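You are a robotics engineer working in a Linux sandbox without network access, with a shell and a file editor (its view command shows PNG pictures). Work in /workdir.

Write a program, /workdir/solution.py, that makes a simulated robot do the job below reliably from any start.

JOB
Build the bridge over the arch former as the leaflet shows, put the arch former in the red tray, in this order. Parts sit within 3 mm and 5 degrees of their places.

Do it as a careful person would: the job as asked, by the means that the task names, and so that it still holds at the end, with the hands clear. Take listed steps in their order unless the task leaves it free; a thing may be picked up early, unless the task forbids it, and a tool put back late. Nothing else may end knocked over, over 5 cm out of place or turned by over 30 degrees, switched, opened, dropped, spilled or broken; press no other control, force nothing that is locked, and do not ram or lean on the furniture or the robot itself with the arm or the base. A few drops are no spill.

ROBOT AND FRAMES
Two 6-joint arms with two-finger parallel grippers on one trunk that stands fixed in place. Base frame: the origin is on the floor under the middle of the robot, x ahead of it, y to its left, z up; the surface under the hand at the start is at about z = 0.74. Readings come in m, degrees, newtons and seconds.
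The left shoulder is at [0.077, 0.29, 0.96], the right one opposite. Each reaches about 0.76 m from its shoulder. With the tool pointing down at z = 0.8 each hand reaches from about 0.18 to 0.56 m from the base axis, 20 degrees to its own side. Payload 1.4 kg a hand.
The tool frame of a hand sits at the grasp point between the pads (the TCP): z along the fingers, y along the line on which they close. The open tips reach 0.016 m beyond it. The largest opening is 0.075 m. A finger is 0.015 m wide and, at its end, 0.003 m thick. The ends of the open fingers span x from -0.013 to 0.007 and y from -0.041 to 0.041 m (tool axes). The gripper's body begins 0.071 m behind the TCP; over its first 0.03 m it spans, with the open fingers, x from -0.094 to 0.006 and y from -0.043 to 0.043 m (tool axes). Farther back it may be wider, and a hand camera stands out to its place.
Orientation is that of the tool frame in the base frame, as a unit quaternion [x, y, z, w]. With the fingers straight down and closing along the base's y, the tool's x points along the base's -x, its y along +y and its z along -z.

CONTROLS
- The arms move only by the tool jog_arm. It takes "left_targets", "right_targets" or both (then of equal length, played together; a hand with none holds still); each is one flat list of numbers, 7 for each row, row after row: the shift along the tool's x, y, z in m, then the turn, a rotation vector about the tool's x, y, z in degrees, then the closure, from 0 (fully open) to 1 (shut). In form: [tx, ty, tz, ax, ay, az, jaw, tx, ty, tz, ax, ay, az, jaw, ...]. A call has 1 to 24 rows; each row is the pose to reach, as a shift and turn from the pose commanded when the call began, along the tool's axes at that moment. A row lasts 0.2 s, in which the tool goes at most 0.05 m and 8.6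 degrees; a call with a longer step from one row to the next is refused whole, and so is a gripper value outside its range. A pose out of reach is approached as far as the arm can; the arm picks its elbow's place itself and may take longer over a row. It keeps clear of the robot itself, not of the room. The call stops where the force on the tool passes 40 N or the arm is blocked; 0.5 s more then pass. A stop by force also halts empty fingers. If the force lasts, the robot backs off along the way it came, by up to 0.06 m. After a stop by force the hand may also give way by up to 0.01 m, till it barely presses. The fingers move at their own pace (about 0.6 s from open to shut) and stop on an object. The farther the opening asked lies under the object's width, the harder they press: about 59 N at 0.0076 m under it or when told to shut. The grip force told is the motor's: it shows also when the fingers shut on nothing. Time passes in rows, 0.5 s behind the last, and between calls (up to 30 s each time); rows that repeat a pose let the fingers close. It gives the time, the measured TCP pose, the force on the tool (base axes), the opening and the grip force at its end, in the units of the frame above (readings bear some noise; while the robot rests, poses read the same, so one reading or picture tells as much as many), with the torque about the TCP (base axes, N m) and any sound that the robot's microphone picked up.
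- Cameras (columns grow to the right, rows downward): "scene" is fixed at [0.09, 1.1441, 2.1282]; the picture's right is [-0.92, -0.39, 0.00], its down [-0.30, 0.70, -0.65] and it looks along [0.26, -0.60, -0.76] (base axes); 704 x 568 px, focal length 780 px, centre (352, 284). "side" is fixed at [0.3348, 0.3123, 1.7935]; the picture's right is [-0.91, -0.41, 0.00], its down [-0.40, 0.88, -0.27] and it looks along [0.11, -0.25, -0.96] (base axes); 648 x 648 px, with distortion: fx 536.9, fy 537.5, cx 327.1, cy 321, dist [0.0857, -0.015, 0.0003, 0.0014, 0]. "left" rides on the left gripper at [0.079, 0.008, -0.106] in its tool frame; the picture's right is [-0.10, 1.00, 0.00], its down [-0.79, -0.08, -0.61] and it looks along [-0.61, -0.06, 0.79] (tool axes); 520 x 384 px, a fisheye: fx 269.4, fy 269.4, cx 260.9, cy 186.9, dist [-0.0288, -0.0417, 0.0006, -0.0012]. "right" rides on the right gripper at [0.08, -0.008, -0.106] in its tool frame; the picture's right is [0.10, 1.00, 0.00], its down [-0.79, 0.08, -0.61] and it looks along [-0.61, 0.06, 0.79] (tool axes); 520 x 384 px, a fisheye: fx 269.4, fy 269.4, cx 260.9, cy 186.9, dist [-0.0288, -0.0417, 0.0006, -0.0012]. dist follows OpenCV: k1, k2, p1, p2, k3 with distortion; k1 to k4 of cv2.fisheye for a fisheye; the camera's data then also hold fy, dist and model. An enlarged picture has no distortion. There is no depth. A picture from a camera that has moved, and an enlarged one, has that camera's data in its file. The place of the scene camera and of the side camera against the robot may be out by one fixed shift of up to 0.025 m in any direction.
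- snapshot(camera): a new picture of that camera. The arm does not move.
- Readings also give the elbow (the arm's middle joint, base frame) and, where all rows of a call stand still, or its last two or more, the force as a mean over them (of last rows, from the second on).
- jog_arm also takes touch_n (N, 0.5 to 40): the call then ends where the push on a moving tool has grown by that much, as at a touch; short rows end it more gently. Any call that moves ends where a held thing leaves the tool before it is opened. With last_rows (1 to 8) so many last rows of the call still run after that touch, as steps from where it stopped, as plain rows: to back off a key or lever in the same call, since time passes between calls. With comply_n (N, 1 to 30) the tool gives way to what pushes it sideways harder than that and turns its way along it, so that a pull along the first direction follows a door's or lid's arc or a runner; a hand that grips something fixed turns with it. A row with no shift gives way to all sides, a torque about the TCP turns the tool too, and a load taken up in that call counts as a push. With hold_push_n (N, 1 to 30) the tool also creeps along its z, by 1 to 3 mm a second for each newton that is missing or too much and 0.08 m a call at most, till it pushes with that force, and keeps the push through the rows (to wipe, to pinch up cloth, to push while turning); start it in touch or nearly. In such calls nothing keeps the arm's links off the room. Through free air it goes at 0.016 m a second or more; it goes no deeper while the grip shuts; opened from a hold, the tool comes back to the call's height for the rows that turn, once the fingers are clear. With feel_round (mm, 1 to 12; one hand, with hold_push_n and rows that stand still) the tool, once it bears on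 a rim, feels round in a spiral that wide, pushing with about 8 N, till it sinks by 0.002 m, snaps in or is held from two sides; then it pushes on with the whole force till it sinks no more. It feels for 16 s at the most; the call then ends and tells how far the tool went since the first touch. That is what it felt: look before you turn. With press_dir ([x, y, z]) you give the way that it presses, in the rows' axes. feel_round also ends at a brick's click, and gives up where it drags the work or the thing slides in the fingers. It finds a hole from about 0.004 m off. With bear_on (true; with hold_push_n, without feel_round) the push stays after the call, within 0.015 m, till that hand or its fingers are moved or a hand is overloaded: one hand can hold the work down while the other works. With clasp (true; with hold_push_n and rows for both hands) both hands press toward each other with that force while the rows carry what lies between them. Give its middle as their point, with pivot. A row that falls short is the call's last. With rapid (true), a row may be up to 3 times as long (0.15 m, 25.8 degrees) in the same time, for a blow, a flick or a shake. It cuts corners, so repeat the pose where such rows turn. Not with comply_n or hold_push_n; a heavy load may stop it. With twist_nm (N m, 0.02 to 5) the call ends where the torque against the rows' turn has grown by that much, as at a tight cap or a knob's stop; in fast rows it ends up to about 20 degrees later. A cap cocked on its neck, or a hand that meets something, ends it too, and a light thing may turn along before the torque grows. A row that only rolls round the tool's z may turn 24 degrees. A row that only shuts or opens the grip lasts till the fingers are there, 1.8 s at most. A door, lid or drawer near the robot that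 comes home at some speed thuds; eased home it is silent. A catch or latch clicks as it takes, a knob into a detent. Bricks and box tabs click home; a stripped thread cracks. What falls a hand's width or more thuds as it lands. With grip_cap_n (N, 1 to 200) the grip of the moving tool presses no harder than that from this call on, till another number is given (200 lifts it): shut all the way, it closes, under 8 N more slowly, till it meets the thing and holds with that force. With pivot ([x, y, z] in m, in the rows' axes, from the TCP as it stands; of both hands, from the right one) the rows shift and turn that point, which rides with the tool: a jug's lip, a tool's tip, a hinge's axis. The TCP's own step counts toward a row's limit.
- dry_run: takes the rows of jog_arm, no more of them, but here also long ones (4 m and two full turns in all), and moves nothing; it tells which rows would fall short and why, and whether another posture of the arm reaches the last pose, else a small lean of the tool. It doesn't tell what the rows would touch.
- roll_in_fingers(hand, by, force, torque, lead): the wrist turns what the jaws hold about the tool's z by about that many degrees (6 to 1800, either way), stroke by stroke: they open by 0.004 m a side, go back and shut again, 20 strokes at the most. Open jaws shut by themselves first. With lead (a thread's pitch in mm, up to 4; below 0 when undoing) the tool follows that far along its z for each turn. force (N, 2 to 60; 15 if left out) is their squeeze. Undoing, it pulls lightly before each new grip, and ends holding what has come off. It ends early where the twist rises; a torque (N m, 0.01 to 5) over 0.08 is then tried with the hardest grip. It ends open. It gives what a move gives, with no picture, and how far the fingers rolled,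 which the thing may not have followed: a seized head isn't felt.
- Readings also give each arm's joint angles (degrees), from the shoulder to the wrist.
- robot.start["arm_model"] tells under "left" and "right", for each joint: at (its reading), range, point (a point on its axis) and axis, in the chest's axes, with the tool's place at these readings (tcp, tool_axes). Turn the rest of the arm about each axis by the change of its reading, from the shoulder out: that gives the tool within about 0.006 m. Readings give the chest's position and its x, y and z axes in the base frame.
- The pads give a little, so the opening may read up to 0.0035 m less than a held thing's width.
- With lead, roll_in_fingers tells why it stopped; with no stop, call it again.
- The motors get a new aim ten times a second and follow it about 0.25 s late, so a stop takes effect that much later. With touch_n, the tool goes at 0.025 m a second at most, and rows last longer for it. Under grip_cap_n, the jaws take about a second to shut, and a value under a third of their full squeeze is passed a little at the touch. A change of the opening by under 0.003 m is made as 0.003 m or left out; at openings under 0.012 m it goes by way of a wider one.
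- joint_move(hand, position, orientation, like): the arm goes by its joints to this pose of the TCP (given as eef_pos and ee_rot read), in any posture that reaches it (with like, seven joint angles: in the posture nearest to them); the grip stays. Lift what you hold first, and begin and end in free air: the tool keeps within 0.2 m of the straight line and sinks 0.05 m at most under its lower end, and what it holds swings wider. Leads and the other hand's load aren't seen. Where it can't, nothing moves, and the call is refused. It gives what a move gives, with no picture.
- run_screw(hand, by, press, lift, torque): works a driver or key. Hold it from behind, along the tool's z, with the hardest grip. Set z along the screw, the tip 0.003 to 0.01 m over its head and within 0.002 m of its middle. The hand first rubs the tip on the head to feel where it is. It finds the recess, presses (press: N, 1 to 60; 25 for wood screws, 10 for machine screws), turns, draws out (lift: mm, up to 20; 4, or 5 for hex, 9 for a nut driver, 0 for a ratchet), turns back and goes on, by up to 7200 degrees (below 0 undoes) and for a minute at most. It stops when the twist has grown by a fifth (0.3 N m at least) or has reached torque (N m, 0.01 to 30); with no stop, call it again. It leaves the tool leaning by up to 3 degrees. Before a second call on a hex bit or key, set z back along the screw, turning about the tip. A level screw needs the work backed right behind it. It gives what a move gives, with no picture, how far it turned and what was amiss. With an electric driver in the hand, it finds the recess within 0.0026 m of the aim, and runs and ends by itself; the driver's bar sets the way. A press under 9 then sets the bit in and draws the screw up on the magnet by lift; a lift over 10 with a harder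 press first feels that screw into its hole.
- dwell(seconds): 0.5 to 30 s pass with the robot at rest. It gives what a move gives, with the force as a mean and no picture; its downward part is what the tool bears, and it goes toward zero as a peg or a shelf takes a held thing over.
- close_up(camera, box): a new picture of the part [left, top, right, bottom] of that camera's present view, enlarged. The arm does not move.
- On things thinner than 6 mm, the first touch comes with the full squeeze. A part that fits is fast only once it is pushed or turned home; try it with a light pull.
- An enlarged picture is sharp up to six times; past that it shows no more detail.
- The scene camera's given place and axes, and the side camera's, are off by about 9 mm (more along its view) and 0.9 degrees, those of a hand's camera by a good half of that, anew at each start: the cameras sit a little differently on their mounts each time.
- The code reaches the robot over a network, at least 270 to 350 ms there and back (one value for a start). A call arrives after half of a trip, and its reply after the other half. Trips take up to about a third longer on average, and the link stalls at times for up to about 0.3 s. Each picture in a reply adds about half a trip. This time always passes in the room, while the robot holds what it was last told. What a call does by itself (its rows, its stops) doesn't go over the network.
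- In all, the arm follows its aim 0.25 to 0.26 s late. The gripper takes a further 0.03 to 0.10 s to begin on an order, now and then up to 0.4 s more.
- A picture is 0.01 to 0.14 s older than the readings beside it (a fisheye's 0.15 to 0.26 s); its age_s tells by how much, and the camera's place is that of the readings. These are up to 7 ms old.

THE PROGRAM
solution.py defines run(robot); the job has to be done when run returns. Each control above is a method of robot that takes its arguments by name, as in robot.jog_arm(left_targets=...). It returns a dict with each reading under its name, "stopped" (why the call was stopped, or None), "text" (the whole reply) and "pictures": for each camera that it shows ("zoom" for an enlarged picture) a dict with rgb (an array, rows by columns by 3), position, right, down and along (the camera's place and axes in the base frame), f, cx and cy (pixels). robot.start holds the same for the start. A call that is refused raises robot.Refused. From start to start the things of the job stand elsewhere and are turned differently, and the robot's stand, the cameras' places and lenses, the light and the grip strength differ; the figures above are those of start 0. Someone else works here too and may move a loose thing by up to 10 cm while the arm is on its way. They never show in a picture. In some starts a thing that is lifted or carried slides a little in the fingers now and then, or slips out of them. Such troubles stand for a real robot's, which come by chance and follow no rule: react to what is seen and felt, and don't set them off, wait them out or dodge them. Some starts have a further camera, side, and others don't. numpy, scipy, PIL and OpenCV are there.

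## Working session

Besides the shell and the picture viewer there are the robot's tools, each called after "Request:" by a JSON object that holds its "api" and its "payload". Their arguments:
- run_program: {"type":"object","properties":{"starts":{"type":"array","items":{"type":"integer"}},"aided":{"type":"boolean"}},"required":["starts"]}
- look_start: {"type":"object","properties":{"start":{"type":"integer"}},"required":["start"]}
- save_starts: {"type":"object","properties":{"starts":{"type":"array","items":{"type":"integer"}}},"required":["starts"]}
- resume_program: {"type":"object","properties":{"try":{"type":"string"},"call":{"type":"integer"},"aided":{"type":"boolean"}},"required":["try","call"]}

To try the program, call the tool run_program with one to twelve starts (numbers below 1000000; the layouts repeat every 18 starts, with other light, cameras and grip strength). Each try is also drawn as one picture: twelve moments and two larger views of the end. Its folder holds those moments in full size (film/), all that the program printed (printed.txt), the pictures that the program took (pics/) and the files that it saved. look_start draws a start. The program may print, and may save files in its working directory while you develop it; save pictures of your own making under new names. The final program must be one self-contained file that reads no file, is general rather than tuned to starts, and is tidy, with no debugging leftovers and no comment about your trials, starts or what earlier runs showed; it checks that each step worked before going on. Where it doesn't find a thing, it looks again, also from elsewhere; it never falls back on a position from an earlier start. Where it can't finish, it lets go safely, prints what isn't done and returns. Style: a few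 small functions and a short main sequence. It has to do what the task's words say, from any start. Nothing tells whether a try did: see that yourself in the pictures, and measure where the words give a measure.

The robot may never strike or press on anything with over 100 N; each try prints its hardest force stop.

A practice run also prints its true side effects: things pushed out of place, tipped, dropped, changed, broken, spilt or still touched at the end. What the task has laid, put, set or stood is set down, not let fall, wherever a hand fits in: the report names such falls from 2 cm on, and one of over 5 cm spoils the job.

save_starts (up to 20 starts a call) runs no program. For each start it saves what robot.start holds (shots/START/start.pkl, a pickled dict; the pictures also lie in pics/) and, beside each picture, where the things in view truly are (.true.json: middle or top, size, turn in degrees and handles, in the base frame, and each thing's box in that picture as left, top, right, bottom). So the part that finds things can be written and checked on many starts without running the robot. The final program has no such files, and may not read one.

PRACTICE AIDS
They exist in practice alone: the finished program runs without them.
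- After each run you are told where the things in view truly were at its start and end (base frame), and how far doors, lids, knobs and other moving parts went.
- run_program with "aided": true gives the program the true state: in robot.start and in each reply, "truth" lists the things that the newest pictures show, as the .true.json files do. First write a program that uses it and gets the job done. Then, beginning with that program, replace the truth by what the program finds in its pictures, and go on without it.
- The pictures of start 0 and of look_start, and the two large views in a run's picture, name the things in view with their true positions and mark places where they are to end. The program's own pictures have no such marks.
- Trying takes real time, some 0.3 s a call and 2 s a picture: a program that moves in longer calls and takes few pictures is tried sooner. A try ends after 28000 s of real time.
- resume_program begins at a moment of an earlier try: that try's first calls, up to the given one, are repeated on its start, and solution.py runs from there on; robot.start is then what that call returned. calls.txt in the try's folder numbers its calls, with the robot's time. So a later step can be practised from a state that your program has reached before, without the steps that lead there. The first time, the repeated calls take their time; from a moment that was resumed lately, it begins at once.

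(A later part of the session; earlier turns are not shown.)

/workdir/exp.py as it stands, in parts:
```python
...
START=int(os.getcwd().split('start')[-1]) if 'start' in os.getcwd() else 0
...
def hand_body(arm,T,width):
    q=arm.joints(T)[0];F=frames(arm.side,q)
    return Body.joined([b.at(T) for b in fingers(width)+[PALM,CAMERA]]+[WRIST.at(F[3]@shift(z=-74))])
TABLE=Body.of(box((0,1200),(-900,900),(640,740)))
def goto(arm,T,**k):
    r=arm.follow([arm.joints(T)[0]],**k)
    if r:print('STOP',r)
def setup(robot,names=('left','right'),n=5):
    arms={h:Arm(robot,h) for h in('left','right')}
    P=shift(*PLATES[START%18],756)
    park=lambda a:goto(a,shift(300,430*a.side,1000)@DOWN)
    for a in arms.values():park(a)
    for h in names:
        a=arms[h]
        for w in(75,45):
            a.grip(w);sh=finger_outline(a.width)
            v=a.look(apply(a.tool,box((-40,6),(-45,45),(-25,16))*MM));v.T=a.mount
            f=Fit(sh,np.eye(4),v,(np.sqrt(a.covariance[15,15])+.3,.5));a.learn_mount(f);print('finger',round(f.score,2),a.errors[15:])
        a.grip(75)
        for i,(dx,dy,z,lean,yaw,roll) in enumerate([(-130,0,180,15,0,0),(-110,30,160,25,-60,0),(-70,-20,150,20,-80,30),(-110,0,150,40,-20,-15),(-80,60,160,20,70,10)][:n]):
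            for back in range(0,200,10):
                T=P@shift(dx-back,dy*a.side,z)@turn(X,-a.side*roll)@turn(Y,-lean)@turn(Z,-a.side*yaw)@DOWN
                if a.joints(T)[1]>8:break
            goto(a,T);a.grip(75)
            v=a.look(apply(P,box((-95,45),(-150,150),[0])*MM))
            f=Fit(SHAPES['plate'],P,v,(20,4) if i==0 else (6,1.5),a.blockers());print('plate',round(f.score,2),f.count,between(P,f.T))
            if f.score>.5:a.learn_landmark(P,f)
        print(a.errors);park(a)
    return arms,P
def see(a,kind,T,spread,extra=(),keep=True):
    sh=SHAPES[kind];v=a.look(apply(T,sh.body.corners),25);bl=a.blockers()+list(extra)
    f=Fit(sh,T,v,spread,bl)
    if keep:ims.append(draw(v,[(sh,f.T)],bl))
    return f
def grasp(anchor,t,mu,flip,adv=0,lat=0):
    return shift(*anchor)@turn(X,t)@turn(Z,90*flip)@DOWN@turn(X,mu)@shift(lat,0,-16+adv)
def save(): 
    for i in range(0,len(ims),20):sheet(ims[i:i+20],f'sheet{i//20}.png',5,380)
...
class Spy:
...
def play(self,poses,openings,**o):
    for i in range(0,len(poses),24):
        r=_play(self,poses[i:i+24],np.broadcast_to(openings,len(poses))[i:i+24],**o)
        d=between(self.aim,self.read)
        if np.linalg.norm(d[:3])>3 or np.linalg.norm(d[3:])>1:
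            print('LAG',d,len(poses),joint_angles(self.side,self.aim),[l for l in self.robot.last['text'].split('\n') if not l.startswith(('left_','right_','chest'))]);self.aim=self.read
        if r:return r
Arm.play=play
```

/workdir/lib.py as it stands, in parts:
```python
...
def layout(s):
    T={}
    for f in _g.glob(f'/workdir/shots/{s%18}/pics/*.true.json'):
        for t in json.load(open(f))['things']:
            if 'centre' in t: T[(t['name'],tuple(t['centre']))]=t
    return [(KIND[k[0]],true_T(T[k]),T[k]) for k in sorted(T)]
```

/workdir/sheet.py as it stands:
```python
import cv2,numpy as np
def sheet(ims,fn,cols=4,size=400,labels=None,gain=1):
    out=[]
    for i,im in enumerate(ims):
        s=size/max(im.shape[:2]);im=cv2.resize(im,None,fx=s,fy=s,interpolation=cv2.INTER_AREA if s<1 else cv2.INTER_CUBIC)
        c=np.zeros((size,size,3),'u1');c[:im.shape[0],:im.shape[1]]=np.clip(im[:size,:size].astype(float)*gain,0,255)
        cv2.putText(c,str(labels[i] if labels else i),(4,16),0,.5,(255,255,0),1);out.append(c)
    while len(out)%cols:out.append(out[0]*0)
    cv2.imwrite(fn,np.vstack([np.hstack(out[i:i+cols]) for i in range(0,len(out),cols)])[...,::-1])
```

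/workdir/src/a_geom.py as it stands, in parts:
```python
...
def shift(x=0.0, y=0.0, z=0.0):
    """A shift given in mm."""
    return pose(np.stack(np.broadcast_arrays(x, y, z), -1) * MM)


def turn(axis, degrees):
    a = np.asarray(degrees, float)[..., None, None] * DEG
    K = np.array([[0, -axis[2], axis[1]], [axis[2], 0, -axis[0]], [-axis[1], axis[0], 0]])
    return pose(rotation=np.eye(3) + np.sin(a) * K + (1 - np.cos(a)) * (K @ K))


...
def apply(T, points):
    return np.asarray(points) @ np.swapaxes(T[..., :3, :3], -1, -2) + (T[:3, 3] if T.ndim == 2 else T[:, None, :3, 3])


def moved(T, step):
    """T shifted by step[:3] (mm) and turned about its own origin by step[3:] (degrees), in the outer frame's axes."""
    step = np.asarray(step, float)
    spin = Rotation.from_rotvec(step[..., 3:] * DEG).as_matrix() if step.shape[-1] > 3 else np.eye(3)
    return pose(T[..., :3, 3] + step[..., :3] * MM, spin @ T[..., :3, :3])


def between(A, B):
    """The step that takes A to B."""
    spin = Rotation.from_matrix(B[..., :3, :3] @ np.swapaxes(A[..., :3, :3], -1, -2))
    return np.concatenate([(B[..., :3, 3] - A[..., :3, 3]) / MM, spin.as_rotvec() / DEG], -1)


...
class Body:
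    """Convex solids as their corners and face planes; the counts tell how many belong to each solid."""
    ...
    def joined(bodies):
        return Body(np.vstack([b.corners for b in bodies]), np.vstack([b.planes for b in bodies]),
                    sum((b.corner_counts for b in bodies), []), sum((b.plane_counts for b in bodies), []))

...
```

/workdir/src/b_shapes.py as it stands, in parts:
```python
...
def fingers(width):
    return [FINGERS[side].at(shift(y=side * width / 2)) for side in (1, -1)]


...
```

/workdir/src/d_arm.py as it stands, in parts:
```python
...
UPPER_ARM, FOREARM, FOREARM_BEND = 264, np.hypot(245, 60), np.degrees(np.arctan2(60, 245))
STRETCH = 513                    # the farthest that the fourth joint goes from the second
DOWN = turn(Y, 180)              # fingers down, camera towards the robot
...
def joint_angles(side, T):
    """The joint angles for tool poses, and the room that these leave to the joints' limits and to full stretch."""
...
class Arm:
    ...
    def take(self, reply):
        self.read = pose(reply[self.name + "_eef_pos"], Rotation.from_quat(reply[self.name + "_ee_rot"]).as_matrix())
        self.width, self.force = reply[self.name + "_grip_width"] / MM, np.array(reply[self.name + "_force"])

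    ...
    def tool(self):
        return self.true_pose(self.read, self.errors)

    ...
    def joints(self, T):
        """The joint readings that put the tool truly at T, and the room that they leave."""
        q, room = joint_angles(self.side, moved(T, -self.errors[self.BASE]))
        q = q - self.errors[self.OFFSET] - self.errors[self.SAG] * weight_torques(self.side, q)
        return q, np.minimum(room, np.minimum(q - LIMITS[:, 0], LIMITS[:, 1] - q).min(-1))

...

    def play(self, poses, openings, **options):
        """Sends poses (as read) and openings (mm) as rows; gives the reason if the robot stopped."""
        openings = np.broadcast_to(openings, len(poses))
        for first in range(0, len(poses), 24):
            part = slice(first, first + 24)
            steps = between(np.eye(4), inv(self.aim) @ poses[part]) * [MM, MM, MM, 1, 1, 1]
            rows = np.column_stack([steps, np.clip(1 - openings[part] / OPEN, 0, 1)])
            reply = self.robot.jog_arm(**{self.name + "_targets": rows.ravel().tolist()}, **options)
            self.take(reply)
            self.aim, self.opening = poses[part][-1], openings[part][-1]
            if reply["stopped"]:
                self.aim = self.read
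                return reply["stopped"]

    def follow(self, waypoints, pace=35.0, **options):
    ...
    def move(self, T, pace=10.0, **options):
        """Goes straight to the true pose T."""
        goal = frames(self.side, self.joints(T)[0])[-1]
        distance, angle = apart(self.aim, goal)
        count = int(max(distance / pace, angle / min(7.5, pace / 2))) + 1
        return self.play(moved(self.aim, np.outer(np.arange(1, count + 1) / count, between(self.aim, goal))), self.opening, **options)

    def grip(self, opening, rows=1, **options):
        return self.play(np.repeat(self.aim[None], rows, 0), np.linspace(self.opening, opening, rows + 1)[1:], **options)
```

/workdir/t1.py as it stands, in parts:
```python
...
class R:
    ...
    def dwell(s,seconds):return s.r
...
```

```bash
cd /workdir && python3 - <<'E'
s=open('src/d_arm.py').read()
s=s.replace('''    def play(self, poses, openings, **options):
        """Sends poses (as read) and openings (mm) as rows; gives the reason if the robot stopped."""''','''    def play(self, poses, openings, touching=False, **options):
        """Sends poses (as read) and openings (mm) as rows; gives the reason if the robot stopped.

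        Rows count from the commanded pose, which the robot does not tell: `aim` tracks it, and in free air the readings correct it.
        """''')
s=s.replace('''            if reply["stopped"]:
                self.aim = self.read
                return reply["stopped"]
''','''            lag = between(self.aim, self.read)
            if reply["stopped"] or "out of reach" in reply["text"]:
                self.aim = self.read
                return reply["stopped"] or "out of reach"
            if not touching:
                self.aim = moved(self.aim, lag / 2)
''')
s=s.replace('STRETCH = 513 ','STRETCH = 516 ')
open('src/d_arm.py','w').write(s)
s=open('exp.py').read()
s=s.replace("(-70,-20,150,20,-80,30)","(-70,-20,150,20,-60,30)").replace("(-110,30,160,25,-60,0)","(-110,30,160,25,-40,0)").replace(";self.aim=self.read\n","\n").replace('>3 or','>2 or')
open('exp.py','w').write(s)
E
cat > solution.py <<'E'
import sys;sys.path.insert(0,'/workdir')
from exp import *
def run(robot):
    robot=Spy(robot)
    var=START//18
    h='left' if var<2 else 'right'
    arms,P=setup(robot,[h]);a=arms[h]
    L=layout(START);kind='stone' if var<2 else 'abutment'
    parts=[[k,T] for k,T,_ in L]
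    tests={0:[(0,0,200,11),(0,15,200,13),(0,15,15,13),(0,22,200,15),(0,22,15,15),(0,15,6,13)],
           1:[(30,15,200,15),(-35,15,200,15),(30,15,15,15),(-35,15,15,15),(30,22,30,16),(-40,22,30,16)],
           2:[(0,0,200,22),(0,15,200,30),(0,15,15,30),(0,22,200,28),(0,22,15,28)],
           3:[(25,15,200,32),(-35,15,200,30),(25,15,15,32),(-35,15,15,30),(25,0,200,28)]}[var]
    for t,mu,cap,z in tests:
        best=None
        for p in parts:
            if p[0]!=kind:continue
            others=Body.joined([TABLE,SHAPES['plate'].body.at(P)]+[SHAPES[o[0]].body.at(o[1]) for o in parts if o is not p])
            for flip in(1,-1):
              for sm in(1,-1):
                G=grasp((0,0,z),-t*flip,mu*sm,flip,0,2)
                T=p[1]@G;room=min(a.joints(T)[1],a.joints(shift(z=50)@T)[1]);gap=hand_body(a,T,60).gap(others)
                s=min(room/3,gap)
                if best is None or s>best[0]:best=(s,p,G)
        s,p,G=best;print('== test',t,mu,cap,'score',round(s,1),'cam dir',(p[1]@G)[:3,0])
        if s<.5:continue
        goto(a,shift(z=130)@p[1]@G if a.joints(shift(z=130)@p[1]@G)[1]>0 else shift(-40,0,130)@p[1]@G);a.move(shift(z=50)@p[1]@G);a.grip(60)
        f=see(a,kind,p[1],(6,6,3,1,1,4),keep=False);print('seen',round(f.score,2),between(p[1],f.T));T=f.T
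        if f.score<.5:continue
        a.move(shift(z=12)@T@G,6);a.move(T@G,3)
        f=see(a,kind,T,(2,1));H0=inv(a.tool)@f.T;print('before',round(f.score,2),between(inv(G),H0))
        a.grip(0,grip_cap_n=cap,touching=True);print('width',a.width)
        f=see(a,kind,a.tool@H0,(3,6),keep=False);H=inv(a.tool)@f.T;print('closed',round(f.score,2),between(H0,H))
        a.move(shift(z=25)@a.tool,6)
        for w in(0,25):
            if w:a.take(robot.dwell(seconds=w))
            f=see(a,kind,a.tool@H,(3,6),keep=w==25);H=inv(a.tool)@f.T;print('held',w,round(f.score,2),between(H0,H),round(a.width,2))
        a.move(shift(z=1.5+(1000*(T[2,3]-apply(T@inv(H0)@H,SHAPES[kind].body.corners)[:,2].min())))@T@inv(H0),4);a.grip(60,grip_cap_n=200)
        a.move(shift(z=50)@a.tool,8)
        f=see(a,kind,T,(4,4,2,1,1,4),keep=False);print('left at',round(f.score,2),between(T,f.T));p[1]=shift(z=740-f.T[2,3]*1000)@f.T
        U=shift(z=80)@a.tool;goto(a,U if a.joints(U)[1]>0 else shift(-40)@U)
    save()
E
cat >> exp.py <<'E'
import builtins
_log=open('log.txt','w') if 'runs' in os.getcwd() else sys.stdout
def print(*a,**k): builtins.print(*a,**k,file=_log,flush=True)
E
```

```text
(no output)
```

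Request:
{"api": "run_program", "payload": {"starts": [0,18,36,54]}}

```text
start 0: the program ran to its end; ended at 337 s after 135 calls; force stops 0; side effects: none; picture: runs/008_start0/film.png
truly, at the start (base frame, m): abutment block middle [0.388, -0.18, 0.764], turned 25.0 degrees; abutment block middle [0.43, -0.383, 0.764], turned -35.0 degrees; arch stone middle [0.386, 0.244, 0.753], turned -57.0 degrees; arch stone middle [0.429, 0.312, 0.753], turned -131.0 degrees; arch stone middle [0.332, 0.369, 0.753], turned -120.0 degrees; arch stone middle [0.371, 0.506, 0.753], turned -178.0 degrees; arch stone middle [0.618, 0.242, 0.753], turned 16.0 degrees; arch stone middle [0.525, 0.444, 0.753], turned 131.0 degrees; keystone middle [0.531, 0.32, 0.753], turned -64.0 degrees; bridge pier middle [0.597, -0.127, 0.772], turned 142.0 degrees; bridge pier middle [0.437, -0.256, 0.772], turned -99.0 degrees; road deck middle [0.377, 0.026, 0.749], turned 96.0 degrees; model lamp post middle [0.518, -0.144, 0.77], turned -129.0 degrees; arch former middle [0.525, 0.012, 0.786], turned 170.0 degrees; red tray top [0.59, -0.285, 0.744], turned -90.0 degrees; red tray middle [0.59, -0.285, 0.752], turned -90.0 degrees
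truly, at the end (base frame, m): abutment block middle [0.388, -0.18, 0.764], turned 25.0 degrees; abutment block middle [0.43, -0.383, 0.764], turned -35.0 degrees; arch stone middle [0.386, 0.244, 0.753], turned -57.0 degrees; arch stone middle [0.429, 0.312, 0.753], turned -131.0 degrees; arch stone middle [0.34, 0.365, 0.753], turned -111.0 degrees; arch stone middle [0.371, 0.506, 0.753], turned -178.0 degrees; arch stone middle [0.618, 0.242, 0.753], turned 16.0 degrees; arch stone middle [0.525, 0.444, 0.753], turned 131.0 degrees; keystone middle [0.531, 0.32, 0.753], turned -64.0 degrees; bridge pier middle [0.597, -0.127, 0.772], turned 142.0 degrees; bridge pier middle [0.437, -0.256, 0.772], turned -99.0 degrees; road deck middle [0.377, 0.026, 0.749], turned 96.0 degrees; model lamp post middle [0.518, -0.144, 0.77], turned -129.0 degrees; arch former middle [0.525, 0.012, 0.786], turned 170.0 degrees; red tray top [0.59, -0.285, 0.744], turned -90.0 degrees; red tray middle [0.59, -0.285, 0.752], turned -90.0 degrees

start 18: the program ran to its end; ended at 335 s after 136 calls; force stops 0; side effects: none; picture: runs/008_start18/film.png
truly, at the start (base frame, m): abutment block middle [0.388, -0.18, 0.764], turned 25.0 degrees; abutment block middle [0.43, -0.383, 0.764], turned -35.0 degrees; arch stone middle [0.386, 0.244, 0.753], turned -57.0 degrees; arch stone middle [0.429, 0.312, 0.753], turned -131.0 degrees; arch stone middle [0.332, 0.369, 0.753], turned -120.0 degrees; arch stone middle [0.371, 0.506, 0.753], turned -178.0 degrees; arch stone middle [0.618, 0.242, 0.753], turned 16.0 degrees; arch stone middle [0.525, 0.444, 0.753], turned 131.0 degrees; keystone middle [0.531, 0.32, 0.753], turned -64.0 degrees; bridge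 pier middle [0.597, -0.127, 0.772], turned 142.0 degrees; bridge pier middle [0.437, -0.256, 0.772], turned -99.0 degrees; road deck middle [0.377, 0.026, 0.749], turned 96.0 degrees; model lamp post middle [0.518, -0.144, 0.77], turned -129.0 degrees; arch former middle [0.525, 0.012, 0.786], turned 170.0 degrees; red tray top [0.59, -0.285, 0.744], turned -90.0 degrees; red tray middle [0.59, -0.285, 0.752], turned -90.0 degrees
truly, at the end (base frame, m): abutment block middle [0.388, -0.18, 0.764], turned 25.0 degrees; abutment block middle [0.43, -0.383, 0.764], turned -35.0 degrees; arch stone middle [0.386, 0.244, 0.753], turned -57.0 degrees; arch stone middle [0.432, 0.308, 0.753], turned -113.0 degrees; arch stone middle [0.334, 0.385, 0.753], turned -140.0 degrees; arch stone middle [0.371, 0.506, 0.753], turned -178.0 degrees; arch stone middle [0.618, 0.242, 0.753], turned 16.0 degrees; arch stone middle [0.525, 0.444, 0.753], turned 131.0 degrees; keystone middle [0.531, 0.32, 0.753], turned -64.0 degrees; bridge pier middle [0.597, -0.127, 0.772], turned 142.0 degrees; bridge pier middle [0.437, -0.256, 0.772], turned -99.0 degrees; road deck middle [0.377, 0.026, 0.749], turned 96.0 degrees; model lamp post middle [0.518, -0.144, 0.77], turned -129.0 degrees; arch former middle [0.525, 0.012, 0.786], turned 170.0 degrees; red tray top [0.59, -0.285, 0.744], turned -90.0 degrees; red tray middle [0.59, -0.285, 0.752], turned -90.0 degrees

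start 36: the program ran to its end; ended at 286 s after 117 calls; force stops 0; side effects: none; picture: runs/008_start36/film.png
truly, at the start (base frame, m): abutment block middle [0.388, -0.18, 0.764], turned 25.0 degrees; abutment block middle [0.43, -0.383, 0.764], turned -35.0 degrees; arch stone middle [0.386, 0.244, 0.753], turned -57.0 degrees; arch stone middle [0.429, 0.312, 0.753], turned -131.0 degrees; arch stone middle [0.332, 0.369, 0.753], turned -120.0 degrees; arch stone middle [0.371, 0.506, 0.753], turned -178.0 degrees; arch stone middle [0.618, 0.242, 0.753], turned 16.0 degrees; arch stone middle [0.525, 0.444, 0.753], turned 131.0 degrees; keystone middle [0.531, 0.32, 0.753], turned -64.0 degrees; bridge pier middle [0.597, -0.127, 0.772], turned 142.0 degrees; bridge pier middle [0.437, -0.256, 0.772], turned -99.0 degrees; road deck middle [0.377, 0.026, 0.749], turned 96.0 degrees; model lamp post middle [0.518, -0.144, 0.77], turned -129.0 degrees; arch former middle [0.525, 0.012, 0.786], turned 170.0 degrees; red tray top [0.59, -0.285, 0.744], turned -90.0 degrees; red tray middle [0.59, -0.285, 0.752], turned -90.0 degrees
truly, at the end (base frame, m): abutment block middle [0.39, -0.179, 0.764], turned 25.0 degrees; abutment block middle [0.437, -0.381, 0.764], turned -36.0 degrees; arch stone middle [0.386, 0.244, 0.753], turned -57.0 degrees; arch stone middle [0.429, 0.312, 0.753], turned -131.0 degrees; arch stone middle [0.332, 0.369, 0.753], turned -120.0 degrees; arch stone middle [0.371, 0.506, 0.753], turned -178.0 degrees; arch stone middle [0.618, 0.242, 0.753], turned 16.0 degrees; arch stone middle [0.525, 0.444, 0.753], turned 131.0 degrees; keystone middle [0.531, 0.32, 0.753], turned -64.0 degrees;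 bridge pier middle [0.597, -0.127, 0.772], turned 142.0 degrees; bridge pier middle [0.437, -0.256, 0.772], turned -99.0 degrees; road deck middle [0.377, 0.026, 0.749], turned 96.0 degrees; model lamp post middle [0.518, -0.144, 0.77], turned -129.0 degrees; arch former middle [0.525, 0.012, 0.786], turned 170.0 degrees; red tray top [0.59, -0.285, 0.744], turned -90.0 degrees; red tray middle [0.59, -0.285, 0.752], turned -90.0 degrees

start 54: the program ran to its end; ended at 192 s after 81 calls; force stops 0; side effects: none; picture: runs/008_start54/film.png
truly, at the start (base frame, m): abutment block middle [0.388, -0.18, 0.764], turned 25.0 degrees; abutment block middle [0.43, -0.383, 0.764], turned -35.0 degrees; arch stone middle [0.386, 0.244, 0.753], turned -57.0 degrees; arch stone middle [0.429, 0.312, 0.753], turned -131.0 degrees; arch stone middle [0.332, 0.369, 0.753], turned -120.0 degrees; arch stone middle [0.371, 0.506, 0.753], turned -178.0 degrees; arch stone middle [0.618, 0.242, 0.753], turned 16.0 degrees; arch stone middle [0.525, 0.444, 0.753], turned 131.0 degrees; keystone middle [0.531, 0.32, 0.753], turned -64.0 degrees; bridge pier middle [0.597, -0.127, 0.772], turned 142.0 degrees; bridge pier middle [0.437, -0.256, 0.772], turned -99.0 degrees; road deck middle [0.377, 0.026, 0.749], turned 96.0 degrees; model lamp post middle [0.518, -0.144, 0.77], turned -129.0 degrees; arch former middle [0.525, 0.012, 0.786], turned 170.0 degrees; red tray top [0.59, -0.285, 0.744], turned -90.0 degrees; red tray middle [0.59, -0.285, 0.752], turned -90.0 degrees
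truly, at the end (base frame, m): abutment block middle [0.388, -0.18, 0.764], turned 25.0 degrees; abutment block middle [0.432, -0.388, 0.764], turned -39.0 degrees; arch stone middle [0.386, 0.244, 0.753], turned -57.0 degrees; arch stone middle [0.429, 0.312, 0.753], turned -131.0 degrees; arch stone middle [0.332, 0.369, 0.753], turned -120.0 degrees; arch stone middle [0.371, 0.506, 0.753], turned -178.0 degrees; arch stone middle [0.618, 0.242, 0.753], turned 16.0 degrees; arch stone middle [0.525, 0.444, 0.753], turned 131.0 degrees; keystone middle [0.531, 0.32, 0.753], turned -64.0 degrees; bridge pier middle [0.597, -0.127, 0.772], turned 142.0 degrees; bridge pier middle [0.437, -0.256, 0.772], turned -99.0 degrees; road deck middle [0.377, 0.026, 0.749], turned 96.0 degrees; model lamp post middle [0.518, -0.144, 0.77], turned -129.0 degrees; arch former middle [0.525, 0.012, 0.786], turned 170.0 degrees; red tray top [0.59, -0.285, 0.744], turned -90.0 degrees; red tray middle [0.59, -0.285, 0.752], turned -90.0 degrees
```

```bash
cd /workdir && for s in 0 18 36 54; do echo "--- $s"; grep -v '^plate\|^finger' runs/008_start$s/log.txt | cut -c1-200; done
```

```text
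--- 0
[-7.21 -1.46  2.3  -0.01 -0.11 -0.13 -0.87  0.53  0.8   0.    0.02  0.01  0.16  0.63  0.   -0.   -1.18  1.25  0.27 -0.    0.45]
== test 0 0 200 score 11.0 cam dir [-0.5  -0.87 -0.  ]
seen 0.73 [-2.84 -0.25 -1.77  0.02 -0.03 -0.43]
before 0.65 [ 0.37  0.69 -0.57 -0.04  0.02  0.1 ]
width 43.1
closed 0.7 [-0.15 -0.73  0.26 -0.2  -0.03 -0.1 ]
held 0 0.76 [-0.55 -0.78  0.52 -0.09 -0.47  0.02] 43.1
held 25 0.76 [-0.55 -0.76  0.52 -0.13 -0.47 -0.04] 43.1
left at 0.74 [ 0.14 -0.47  0.12  0.04  0.05  0.07]
== test 0 15 200 score 4.5 cam dir [-0.51 -0.86 -0.  ]
seen 0.79 [ 1.15 -0.04 -1.81  0.16  0.04  0.16]
before 0.73 [ 0.35  0.5  -0.39  0.05 -0.02 -0.12]
LAG [-0.06 -0.7   2.13 -0.5   0.25 -0.02] 1 (array([-26.58,  24.05, 133.19,  15.3 ,  77.14,  33.19]), np.float64(41.80962208485445)) ['time_s: 102.6', "left joints allow a turn about the tool's z of: 
width 45.4
closed 0.69 [-0.43 -0.28  1.6   3.19 -0.53 -0.12]
held 0 0.81 [-0.76 -2.19  4.86  9.95 -0.66  0.16] 43.7
held 25 0.77 [-0.72 -2.28  4.91 10.3  -0.61  0.1 ] 43.6
left at 0.79 [ 4.27 -1.08  0.55 -0.03  0.18  0.66]
== test 0 15 15 score 4.6 cam dir [-0.49 -0.87 -0.  ]
seen 0.77 [ 0.5  -0.48 -1.56  0.08 -0.07 -0.08]
before 0.7 [ 0.86  0.68 -0.3   0.01  0.18  0.44]
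width 47.199999999999996
closed 0.69 [ 0.69 -0.03 -0.43  0.25  0.   -0.49]
held 0 0.75 [ 0.26 -2.31  5.47  9.91 -0.61 -0.43] 44.2
held 25 0.77 [ 0.28 -2.3   5.33 10.1  -0.65 -0.44] 44.2
left at 0.74 [ 3.57 -2.57  0.25 -0.16 -0.09  6.49]
== test 0 22 200 score 2.7 cam dir [-0.39 -0.92 -0.  ]
seen 0.72 [ 0.29 -0.55 -1.33 -0.    0.08  0.02]
before 0.7 [-0.89  0.83 -0.32 -0.06 -0.26  0.48]
LAG [ 0.58 -1.2   2.14 -0.69 -0.04 -0.05] 1 (array([-28.53,  22.1 , 139.11,   5.71,  72.34,  39.82]), np.float64(35.89206388499542)) ['time_s: 200.7', "left joints allow a turn about the tool's z of: 
width 46.3
closed 0.73 [-0.37 -1.04  2.22  3.59 -0.71 -0.28]
held 0 0.72 [-0.29 -3.24  6.98 13.5  -1.03 -0.82] 43.4
held 25 0.7 [-0.28 -3.49  7.13 14.29 -0.92 -0.6 ] 43.4
left at 0.69 [-0.65  2.13  0.31  0.2  -0.17  1.14]
== test 0 22 15 score 2.6 cam dir [-0.37 -0.93 -0.  ]
seen 0.69 [-0.56 -0.17 -1.23 -0.13  0.12  0.09]
before 0.7 [ 0.77 -0.32 -0.04  0.21 -0.1   0.5 ]
width 48.5
closed 0.7 [ 0.08  0.2  -0.98  0.04 -0.   -0.76]
held 0 0.74 [-0.39 -1.04  3.5   8.65 -0.48 -0.45] 45.4
held 25 0.73 [-0.39 -1.1   3.63  8.77 -0.46 -0.5 ] 45.4
left at 0.7 [ 0.46 -0.37  0.09  0.05 -0.11  0.78]
== test 0 15 6 score 4.5 cam dir [-0.36 -0.93 -0.  ]
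seen 0.71 [-0.29 -1.09 -1.43  0.04  0.09 -0.21]
before 0.73 [-0.64  0.14 -0.98  0.08 -0.07  0.06]
width 47.5
closed 0.74 [ 0.23  0.58 -0.22 -0.03  0.05 -0.21]
held 0 0.59 [ 0.03  0.94  8.96  3.99 -0.14  1.43] 45.0
held 25 0.78 [-0.13  1.15  9.27  1.64 -0.43 -0.02] 45.0
left at 0.7 [-0.31  1.19  0.22  0.03 -0.11  0.28]
--- 18
[-6.34 -1.07  2.7   0.03  0.21 -0.18 -0.86  0.54  0.95  0.    0.    0.01  0.09  0.68  0.    5.52  5.51  0.32  0.05 -0.09  0.55]
== test 30 15 200 score 5.2 cam dir [0.43 0.75 0.5 ]
seen 0.87 [-4.44 -0.46 -2.06  0.01  0.61 -0.14]
before 0.89 [-0.43  1.4  -0.42 -0.12 -0.04 -0.07]
LAG [ 1.76  3.32  4.27  1.77 -0.52 -0.01] 1 (array([  13.57,   32.36,  135.57,   21.09,  121.95, -101.24]), np.float64(16.75509168236796)) ['time_s: 49.6', "left joints allow a turn about the tool's z
width 43.8
closed 0.88 [ 0.3  -2.33  4.26  8.92 -2.02 -2.63]
held 0 0.77 [ 0.06 -2.95  5.29 10.39 -1.71 -2.39] 43.5
held 25 0.86 [-1.17 -3.95  5.02 12.16 -4.29 -0.84] 43.5
left at 0.88 [-3.97  6.03  0.46  0.19  0.04  8.89]
== test -35 15 200 score 3.8 cam dir [-0.3  -0.76 -0.57]
seen 0.78 [ 2.61  1.41 -0.2   0.06 -0.36 -0.15]
before 0.7 [-0.09  0.06  0.59 -0.05 -0.03 -0.26]
LAG [ 5.64  3.16  3.92  0.86 -1.9   0.2 ] 1 (array([ -8.6 ,  12.09, 160.15, -23.6 , 110.43,  48.2 ]), np.float64(14.854034202277376)) ['time_s: 102.2', "left joints allow a turn about the tool's z of:
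width 43.49999999999999
closed 0.7 [-3.04 -1.7   5.45 11.78  2.2   1.42]
held 0 0.71 [-2.89 -1.87  5.59 12.09  2.38  1.42] 43.5
held 25 0.71 [-2.92 -2.06  5.81 12.59  2.34  1.31] 43.5
left at 0.72 [-0.28  7.57 -0.34  0.03 -0.19 -7.72]
== test 30 15 15 score 5.2 cam dir [-0.57 -0.65  0.5 ]
seen 0.85 [-4.29 -0.52 -1.89 -0.21  0.4  -0.48]
before 0.85 [ 0.13  0.02 -0.42  0.08  0.05 -0.11]
width 44.699999999999996
closed 0.89 [ 0.32 -2.55 -3.38 10.84 -1.91  0.1 ]
held 0 0.82 [ 0.84 -3.03 -2.03 13.45 -0.07 -0.19] 43.8
held 25 0.82 [ 0.7  -3.16 -1.92 13.69 -0.19 -0.07] 43.8
left at 0.86 [ 0.43  1.74  0.52 -0.09 -0.04  8.8 ]
== test -35 15 15 score 3.5 cam dir [-0.4  -0.71 -0.58]
seen 0.76 [-0.66  0.48 -0.38  0.04  0.05  0.6 ]
before 0.63 [ 0.62 -0.75  0.11 -0.13  0.06  0.05]
LAG [ 2.16  0.74  0.63  0.07 -0.64 -0.02] 1 (array([-13.57,  12.12, 161.8 , -28.63, 103.5 ,  37.62]), np.float64(13.199944577079407)) ['time_s: 201.2', "left joints allow a turn about the tool's z of:
width 47.1
closed 0.69 [-0.25  1.49  0.58  2.71  0.89  1.97]
held 0 0.69 [ 1.18 -0.79  2.9  10.82  3.59 -0.04] 43.8
held 25 0.69 [ 1.26 -0.82  2.83 10.9   3.75 -0.09] 43.8
left at 0.75 [ 1.04  2.39  0.03  0.09  0.14 -6.9 ]
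== test 30 22 30 score 2.9 cam dir [-0.46 -0.73  0.51]
seen 0.83 [ 0.31  0.09 -2.05  0.11  0.25  0.02]
before 0.76 [-0.03 -0.75 -0.09  0.4  -0.18  0.58]
LAG [ 0.15 -2.83  3.82 -1.3   0.29  0.48] 1 (array([-21.95,  54.37,  90.09,  48.42,  54.14,  36.88]), np.float64(39.58292379795432)) ['time_s: 250.0', "left joints allow a turn about the tool's z of: 
width 45.900000000000006
closed 0.82 [ 1.08  0.24  4.35  8.78 -2.91 -4.4 ]
held 0 0.81 [ 0.35 -1.71  7.85 15.22 -1.79 -3.09] 44.1
held 25 0.81 [ 0.3  -1.74  7.87 15.36 -1.85 -3.03] 43.8
left at 0.87 [ 2.91 -5.63  0.28 -0.01 -0.05  9.64]
== test -40 22 30 score 1.6 cam dir [-0.45 -0.62 -0.65]
seen 0.76 [ 0.64 -1.13  0.03 -0.17 -0.12 -0.24]
before 0.65 [ 1.08 -0.26  0.14 -0.17  0.04  0.09]
LAG [ 5.24  2.19  3.18  0.47 -1.3   0.03] 1 (array([-20.18,  16.98, 168.82, -49.83,  91.05,  24.48]), np.float64(6.176636273505636)) ['time_s: 298.9', "left joints allow a turn about the tool's z of: 
width 45.900000000000006
closed 0.45 [0.84 1.18 0.1  6.24 6.39 0.71]
held 0 0.36 [-2.38 -2.61  2.19 15.44 10.03  0.75] 43.5
held 25 0.67 [ 1.   -1.94  5.76 16.19  5.94  0.07] 43.5
left at 0.75 [  6.12   2.48   0.26   0.21   0.03 -13.8 ]
--- 36
LAG [-1.05  0.3   2.7   0.1   0.09  0.13] 16 (array([ 45.94,  52.34,  37.16,  79.92, 100.56,  44.85]), np.float64(8.076530548647156)) ['time_s: 16.2', "right joints allow a turn about the tool's z of:
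[-3.21 -3.39  1.95 -0.76 -0.4   0.32 -0.61 -2.26 -1.57  0.    0.06 -0.03  0.24  0.54  0.   -4.16 -0.76  6.63 -0.54 -0.12 -0.12]
== test 0 0 200 score 12.5 cam dir [-0.91 -0.42 -0.  ]
seen 0.72 [-1.17 -0.14 -1.89 -0.15 -0.31  0.76]
before 0.69 [-0.21  0.3  -0.47  0.12  0.33  0.16]
width 43.49999999999999
closed 0.63 [ 1.15 -0.19  0.37 -0.04  0.12 -0.  ]
held 0 0.6 [ 1.14 -0.22  0.39  0.06  0.11  0.04] 43.5
held 25 0.61 [ 1.14 -0.24  0.38  0.09  0.1   0.05] 43.5
left at 0.73 [ 1.62  0.1   0.83 -0.07 -0.06 -0.12]
== test 0 15 200 score 13.4 cam dir [-0.82  0.57 -0.  ]
seen 0.73 [-3.41 -4.79 -2.85 -1.35  0.19  0.01]
before 0.75 [-0.16 -1.28  0.08  0.28  0.04 -0.13]
width 44.9
closed 0.7 [ 0.18  1.96  1.   -2.13 -0.07  0.38]
held 0 0.67 [ 0.14  3.32  2.53 -4.96 -0.18  0.5 ] 44.2
held 25 0.7 [ 0.16  3.4   2.54 -5.1  -0.14  0.49] 44.2
left at 0.76 [ 1.23  2.54  0.47  0.06 -0.15 -4.26]
== test 0 15 15 score 14.1 cam dir [-0.77  0.63 -0.01]
seen 0.75 [-0.09 -0.23 -2.77 -0.12  0.11 -0.02]
before 0.75 [ 0.78  0.87  0.43 -0.24 -0.23 -0.46]
width 46.3
closed 0.7 [-1.08 -0.8  -1.15  0.04 -0.12  0.1 ]
held 0 0.67 [-0.94  0.95  0.94 -3.89 -0.3   0.61] 45.1
held 25 0.7 [-0.94  1.01  1.   -4.   -0.3   0.62] 45.1
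left at 0.76 [ 1.08  0.94  0.18  0.06 -0.14 -2.61]
== test 0 22 200 score 16.0 cam dir [-0.74  0.67 -0.01]
seen 0.75 [ 0.12 -0.02 -3.03 -0.02 -0.   -0.03]
before 0.74 [ 0.51 -0.08  0.34  0.08  0.08  0.21]
LAG [-0.72  0.06  2.06  0.44  0.11 -0.17] 1 (array([-22.72,  38.5 , 103.89,  30.19,  72.62,  21.12]), np.float64(57.813656471665595)) ['time_s: 200.4', "right joints allow a turn about the tool's z of
width 46.3
closed 0.71 [-0.33  1.13  1.8  -3.41 -0.28 -0.12]
held 0 0.7 [-0.4   3.89  5.47 -9.93 -0.38 -0.11] 44.5
held 25 0.69 [-0.26  3.89  5.52 -9.99 -0.12 -0.07] 44.5
left at 0.75 [ 4.44  2.74 -0.05  0.02 -0.04 -0.32]
== test 0 22 15 score 16.1 cam dir [-0.74  0.67 -0.01]
seen 0.75 [-0.34  0.7  -3.2  -0.02  0.09  0.08]
before 0.73 [-0.36  0.29  0.01 -0.04  0.24  0.23]
width 48.199999999999996
closed 0.69 [-0.8   0.34 -0.23 -1.28 -0.41 -0.18]
held 0 0.67 [-0.85  3.4   4.67 -9.47 -0.59 -0.08] 45.4
held 25 0.69 [-0.86  3.48  4.72 -9.57 -0.57 -0.07] 45.4
left at 0.75 [ 0.97 -5.48  0.39 -0.1   0.05  6.71]
--- 54
LAG [-1.15  0.8   2.65  0.04 -0.03  0.12] 16 (array([ 46.04,  52.4 ,  37.06,  79.93, 100.71,  44.92]), np.float64(8.070034936336526)) ['time_s: 17.7', "right joints allow a turn about the tool's z of:
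[-2.34 -3.51  1.48 -0.63 -0.73  0.42 -0.6  -2.24 -1.38  0.    0.07  0.01  0.19  0.59  0.   -6.86 -0.55  4.94 -0.17 -0.29 -0.31]
LAG [ 1.67 -1.47  0.95 -0.19  0.07  0.08] 15 (array([-23.21,   9.79,  89.37,  81.23,  92.44, -22.55]), np.float64(6.773904233375163)) ['time_s: 40.1', "right joints allow a turn about the tool's z of:
== test 25 15 200 score 0.4 cam dir [-0.74  0.52  0.42]
== test -35 15 200 score 17.5 cam dir [-0.67  0.47 -0.57]
seen 0.72 [-1.93 -4.13 -0.01 -0.69  0.14 -0.09]
before 0.74 [ 0.86  0.18 -0.84 -0.15 -0.13 -0.08]
LAG [ 2.23 -1.51  1.84 -0.39 -0.39 -0.15] 1 (array([  0.01,  28.97, 122.18,   7.68, 124.96,  34.15]), np.float64(52.82362098644596)) ['time_s: 53.2', "right joints allow a turn about the tool's z of: 
width 45.1
closed 0.69 [-0.28 -0.96  2.19  5.03  1.26  1.97]
held 0 0.63 [-0.43 -1.91  3.06  7.03  1.85  1.67] 44.4
held 25 0.63 [-0.29 -2.11  3.07  7.38  2.1   1.66] 44.4
left at 0.61 [ 1.1  -4.42  0.26  0.32  0.53 -4.48]
== test 25 15 15 score 0.8 cam dir [-0.69  0.58  0.43]
STOP out of reach
seen 0.72 [-4.63  2.5  -2.9  -0.65 -0.19  0.36]
before 0.75 [ 1.29 -0.27  0.71  0.14  0.03 -0.23]
width 46.9
closed 0.72 [ 0.1  -0.15  0.   -0.64 -0.42  0.91]
held 0 0.74 [ 0.4   1.3   1.8  -3.95 -0.56  1.85] 45.5
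held 25 0.73 [ 0.25  1.32  1.83 -4.   -0.81  1.98] 45.5
left at 0.72 [-1.48  0.38  0.4  -0.07 -0.02 -0.54]
STOP out of reach
== test -35 15 15 score 17.1 cam dir [-0.63  0.51 -0.58]
seen 0.7 [ 4.2  -1.19 -0.36  0.23 -0.3  -0.16]
before 0.7 [ 0.92 -0.58 -0.07  0.18  0.03 -0.14]
width 47.300000000000004
closed 0.72 [-0.59  1.34 -0.46  0.11  0.1   0.4 ]
held 0 0.64 [-0.79  1.1  -0.33  0.78  0.81  0.44] 46.9
held 25 0.64 [-0.65  1.09 -0.18  0.9   0.11  0.67] 46.9
left at 0.65 [ 2.56 -3.71  0.6  -0.43  0.33  0.04]
== test 25 0 200 score -0.5 cam dir [-0.82 -0.38  0.42]
```

```bash
cd /workdir
cat > q3.py <<'E'
from exp import *
def sites():
    S={}
    for s in(1,-1):
        S['ab%+d'%s]=('abutment',shift(0,99.3*s,-6)@turn(Z,90-90*s),(0,0,24))
        for i,a in enumerate((54,36,18)):S['s%d%+d'%(i+1,s)]=('stone',shift(z=-12.6)@turn(X,-a*s)@shift(z=73.1),(0,0,12))
    S['key']=('keystone',shift(z=60.5),(0,0,12))
    for y in(0,50,100):S['deck%d'%y]=('deck',shift(z=88.8),(0,y,5))
    return S
class A:
    def __init__(s,side):s.side=side
    def joints(s,T):return joint_angles(s.side,T)
S=sites()
for px,py in[(530,0),(530,100),(580,0),(580,50),(630,0),(630,50)]:
    P=shift(px,py,756);print('plate',px,py)
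    obs=[TABLE,SHAPES['plate'].body.at(P),SHAPES['former'].body.at(P)]
    for n in['ab+1','ab-1','s1+1','s1-1','s2+1','s2-1','s3+1','s3-1','key','deck0','deck50','deck100']:
        k,T,an=S[n];O=Body.joined(obs);res={}
        for side in(1,-1):
          for flip in(1,-1):
            for t in range(-50,51,5):
                G=grasp((0,an[1]*side,an[2]),t,0,flip,0,2)
                if Body.joined([b.at(shift(z=740)@G) for b in fingers(56)+[PALM,CAMERA]]).gap(TABLE)<1:continue
                for al in range(0,30,1):
                    W=P@T;W=moved(W,[0,0,22*np.sin(al*DEG),0,-al,0])@G
                    if joint_angles(side,W)[1]>3:
                        if hand_body(A(side),W,52).gap(O)>1:
                            key=(side,'up' if W[2,0]>0 else 'dn')
                            res.setdefault(key,[]).append((al,t))
                        break
        print('  ',n,' '.join(f"{'L' if k[0]>0 else 'R'}{k[1]}:{min(v)[0]}@t={[b for a,b in v if a==min(v)[0]][::3]}" for k,v in res.items()))
        if k!='deck':obs.append(SHAPES[k].body.at(P@T))
E
python3 q3.py
```

```text
plate 530 0
   ab+1 Lup:0@t=[-45, -30, -15] Ldn:0@t=[0, 15, -40, -25, -10] Rdn:5@t=[35]
   ab-1 Ldn:5@t=[35] Rup:0@t=[-45, -30, -15] Rdn:0@t=[0, 15, -40, -25, -10]
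   s1+1 Lup:0@t=[-5, 10, 25, 40] Ldn:0@t=[-10, 5, 20, 35]
   s1-1 Rdn:0@t=[-40, -25, -10, 5] Rup:0@t=[-50, -35, -20, -5]
   s2+1 Lup:0@t=[-30, -15, 0, 15, 30] Ldn:0@t=[-35, -20, -5, 10] Rup:28@t=[35] Rdn:15@t=[50]
   s2-1 Ldn:15@t=[-50] Lup:28@t=[-35] Rup:0@t=[-35, -20, -5, 10, 25] Rdn:0@t=[-20, -5, 10, 25]
   s3+1 Lup:0@t=[-35, -20, -5, 10] Ldn:0@t=[-50, -35, -20, -5] Rup:25@t=[15] Rdn:0@t=[50]
   s3-1 Ldn:0@t=[-50] Lup:25@t=[-15] Rup:0@t=[-10, 5, 20, 35] Rdn:0@t=[5, 20, 35, 50]
   key Lup:0@t=[-40, -25] Ldn:0@t=[-50, -35] Rdn:0@t=[30, 45] Rup:0@t=[20, 35]
   deck0 Lup:0@t=[-35, -20] Ldn:0@t=[-30] Rup:0@t=[20, 35] Rdn:0@t=[30]
   deck50 Lup:0@t=[-35, -20, -5] Ldn:0@t=[-30] Rup:0@t=[5, 20, 35] Rdn:0@t=[20]
   deck100 Lup:0@t=[-35, -20, -5] Ldn:0@t=[0, -25, -10] Rup:0@t=[5, 20, 35] Rdn:0@t=[10, 25, 0]
plate 530 100
   ab+1 Lup:0@t=[-45, -30, -15, 5] Ldn:0@t=[0, 15, 30, -40, -25, -10] Rdn:24@t=[35]
   ab-1 Lup:0@t=[15] Ldn:0@t=[25] Rup:0@t=[-45, -30] Rdn:0@t=[-50, -35]
   s1+1 Lup:0@t=[-5, 10, 25, 40] Ldn:0@t=[-10, 5, 20, 35]
   s1-1 Lup:14@t=[-50] Rdn:0@t=[-20, -5, 10] Rup:20@t=[-15]
   s2+1 Lup:0@t=[-30, -15, 0, 15, 30] Ldn:0@t=[40, -35, -20, -5, 10, 25]
   s2-1 Lup:0@t=[-40] Ldn:0@t=[-35] Rdn:0@t=[0, 15, 30] Rup:29@t=[5]
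   s3+1 Lup:0@t=[-35, -20, -5, 10] Ldn:0@t=[20, -50, -35, -20, -5, 10] Rdn:14@t=[50]
   s3-1 Lup:0@t=[-40, -25] Ldn:0@t=[-15, -40] Rdn:0@t=[25, 40]
   key Lup:0@t=[-40, -25, -10] Ldn:0@t=[0, -50, -35, -20] Rdn:0@t=[45]
   deck0 Lup:0@t=[-35, -20, -5] Ldn:0@t=[0, -25, -10] Rdn:13@t=[30]
   deck50 Lup:0@t=[-35, -20, -5] Ldn:0@t=[0, -30, -15, 0] Rdn:6@t=[30]
   deck100 Lup:0@t=[-35, -20, -5] Ldn:0@t=[0, 15, -25, -10] Rup:0@t=[20, 35] Rdn:0@t=[30]
plate 580 0
   ab+1 Lup:0@t=[-45, -30, -15] Ldn:0@t=[-50, -35] Rdn:16@t=[35]
   ab-1 Ldn:16@t=[35] Rup:0@t=[-45, -30, -15] Rdn:0@t=[-50, -35]
   s1+1 Lup:0@t=[-5, 10, 25] Ldn:0@t=[-10, 5]
   s1-1 Rdn:0@t=[-15, 0] Rup:0@t=[-30, -15, 0]
   s2+1 Lup:0@t=[-30, -15, 0] Ldn:0@t=[-35, -20] Rdn:25@t=[50]
   s2-1 Ldn:25@t=[-50] Rup:0@t=[-10, 5, 20] Rdn:0@t=[10, 25]
   s3+1 Lup:0@t=[-35, -20] Ldn:0@t=[-50, -35] Rdn:11@t=[50] Rup:8@t=[40]
   s3-1 Lup:8@t=[-40] Ldn:11@t=[-50] Rup:0@t=[15, 30] Rdn:0@t=[30, 45]
   key Lup:0@t=[-40] Ldn:0@t=[-50] Rdn:0@t=[50] Rup:0@t=[40]
   deck0 Lup:2@t=[-35] Ldn:11@t=[-30] Rdn:11@t=[30] Rup:2@t=[35]
   deck50 Lup:0@t=[-35] Ldn:7@t=[-30] Rup:0@t=[35] Rdn:7@t=[30]
   deck100 Lup:0@t=[-35] Ldn:4@t=[-30] Rup:0@t=[30] Rdn:4@t=[30]
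plate 580 50
   ab+1 Lup:0@t=[-45, -30, -15] Ldn:0@t=[-50, -35] Rdn:25@t=[35]
   ab-1 Ldn:10@t=[35] Rup:0@t=[-45, -30] Rdn:0@t=[-50]
   s1+1 Lup:0@t=[-5, 10, 25, 40] Ldn:0@t=[-10, 5, 20]
   s1-1 Rdn:0@t=[-5, 10] Rup:0@t=[-20, -5]
   s2+1 Lup:0@t=[-30, -15, 0, 15] Ldn:0@t=[-35, -20, -5]
   s2-1 Ldn:18@t=[-50] Lup:28@t=[-35] Rdn:0@t=[15, 30] Rup:0@t=[0, 15]
   s3+1 Lup:0@t=[-35, -20] Ldn:0@t=[-50, -35] Rdn:18@t=[50]
   s3-1 Lup:4@t=[-40] Ldn:7@t=[-50] Rdn:0@t=[35, 50] Rup:0@t=[25]
   key Lup:0@t=[-40] Ldn:0@t=[-50] Rdn:4@t=[50]
   deck0 Lup:0@t=[-35] Ldn:7@t=[-30] Rdn:17@t=[30] Rup:19@t=[35]
   deck50 Lup:0@t=[-35] Ldn:4@t=[-30] Rdn:11@t=[30] Rup:2@t=[35]
   deck100 Lup:0@t=[-35] Ldn:2@t=[-30] Rup:0@t=[35] Rdn:7@t=[30]
plate 630 0
   ab+1 Lup:10@t=[-45, -30] Ldn:8@t=[-50] Rdn:28@t=[35]
   ab-1 Ldn:28@t=[35] Rup:10@t=[-45, -30] Rdn:8@t=[-50]
   s1+1 Lup:11@t=[5, 20] Ldn:7@t=[-10]
   s1-1 Rdn:7@t=[10] Rup:11@t=[-20, -5]
   s2+1 Lup:11@t=[-15] Ldn:5@t=[-35]
   s2-1 Rdn:5@t=[35] Rup:11@t=[5]
   s3+1 Lup:12@t=[-35] Ldn:6@t=[-50] Rdn:23@t=[50] Rup:20@t=[40]
   s3-1 Lup:20@t=[-40] Ldn:23@t=[-50] Rdn:6@t=[50] Rup:12@t=[25]
   key Ldn:23@t=[-25] Rdn:23@t=[25]
   deck0 Lup:16@t=[-35] Ldn:23@t=[-30] Rdn:23@t=[30] Rup:16@t=[35]
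   deck50 Lup:14@t=[-35] Ldn:18@t=[-30] Rdn:18@t=[30] Rup:14@t=[30]
   deck100 Lup:13@t=[-35] Ldn:15@t=[-30] Rup:13@t=[25] Rdn:15@t=[30]
plate 630 50
   ab+1 Lup:9@t=[-30] Ldn:8@t=[-50]
   ab-1 Ldn:21@t=[35] Lup:28@t=[15] Rup:10@t=[-45] Rdn:9@t=[-50]
   s1+1 Lup:10@t=[20] Ldn:9@t=[-10, 5]
   s1-1 Rdn:7@t=[10] Rup:12@t=[-10]
   s2+1 Lup:11@t=[-10, 5] Ldn:8@t=[-35]
   s2-1 Lup:24@t=[-40] Ldn:28@t=[-50] Rdn:5@t=[35] Rup:13@t=[10]
   s3+1 Lup:11@t=[-30] Ldn:7@t=[-50] Rdn:29@t=[50]
   s3-1 Lup:16@t=[-40] Ldn:18@t=[-50] Rdn:8@t=[50] Rup:14@t=[30]
   key Ldn:18@t=[-25] Rdn:29@t=[25]
   deck0 Lup:14@t=[-35] Ldn:18@t=[-30] Rdn:29@t=[30] Rup:21@t=[35]
   deck50 Lup:13@t=[-35] Ldn:15@t=[-30] Rdn:23@t=[30] Rup:16@t=[35]
   deck100 Lup:13@t=[-35, -20] Ldn:14@t=[-30] Rdn:18@t=[30] Rup:14@t=[30]
```

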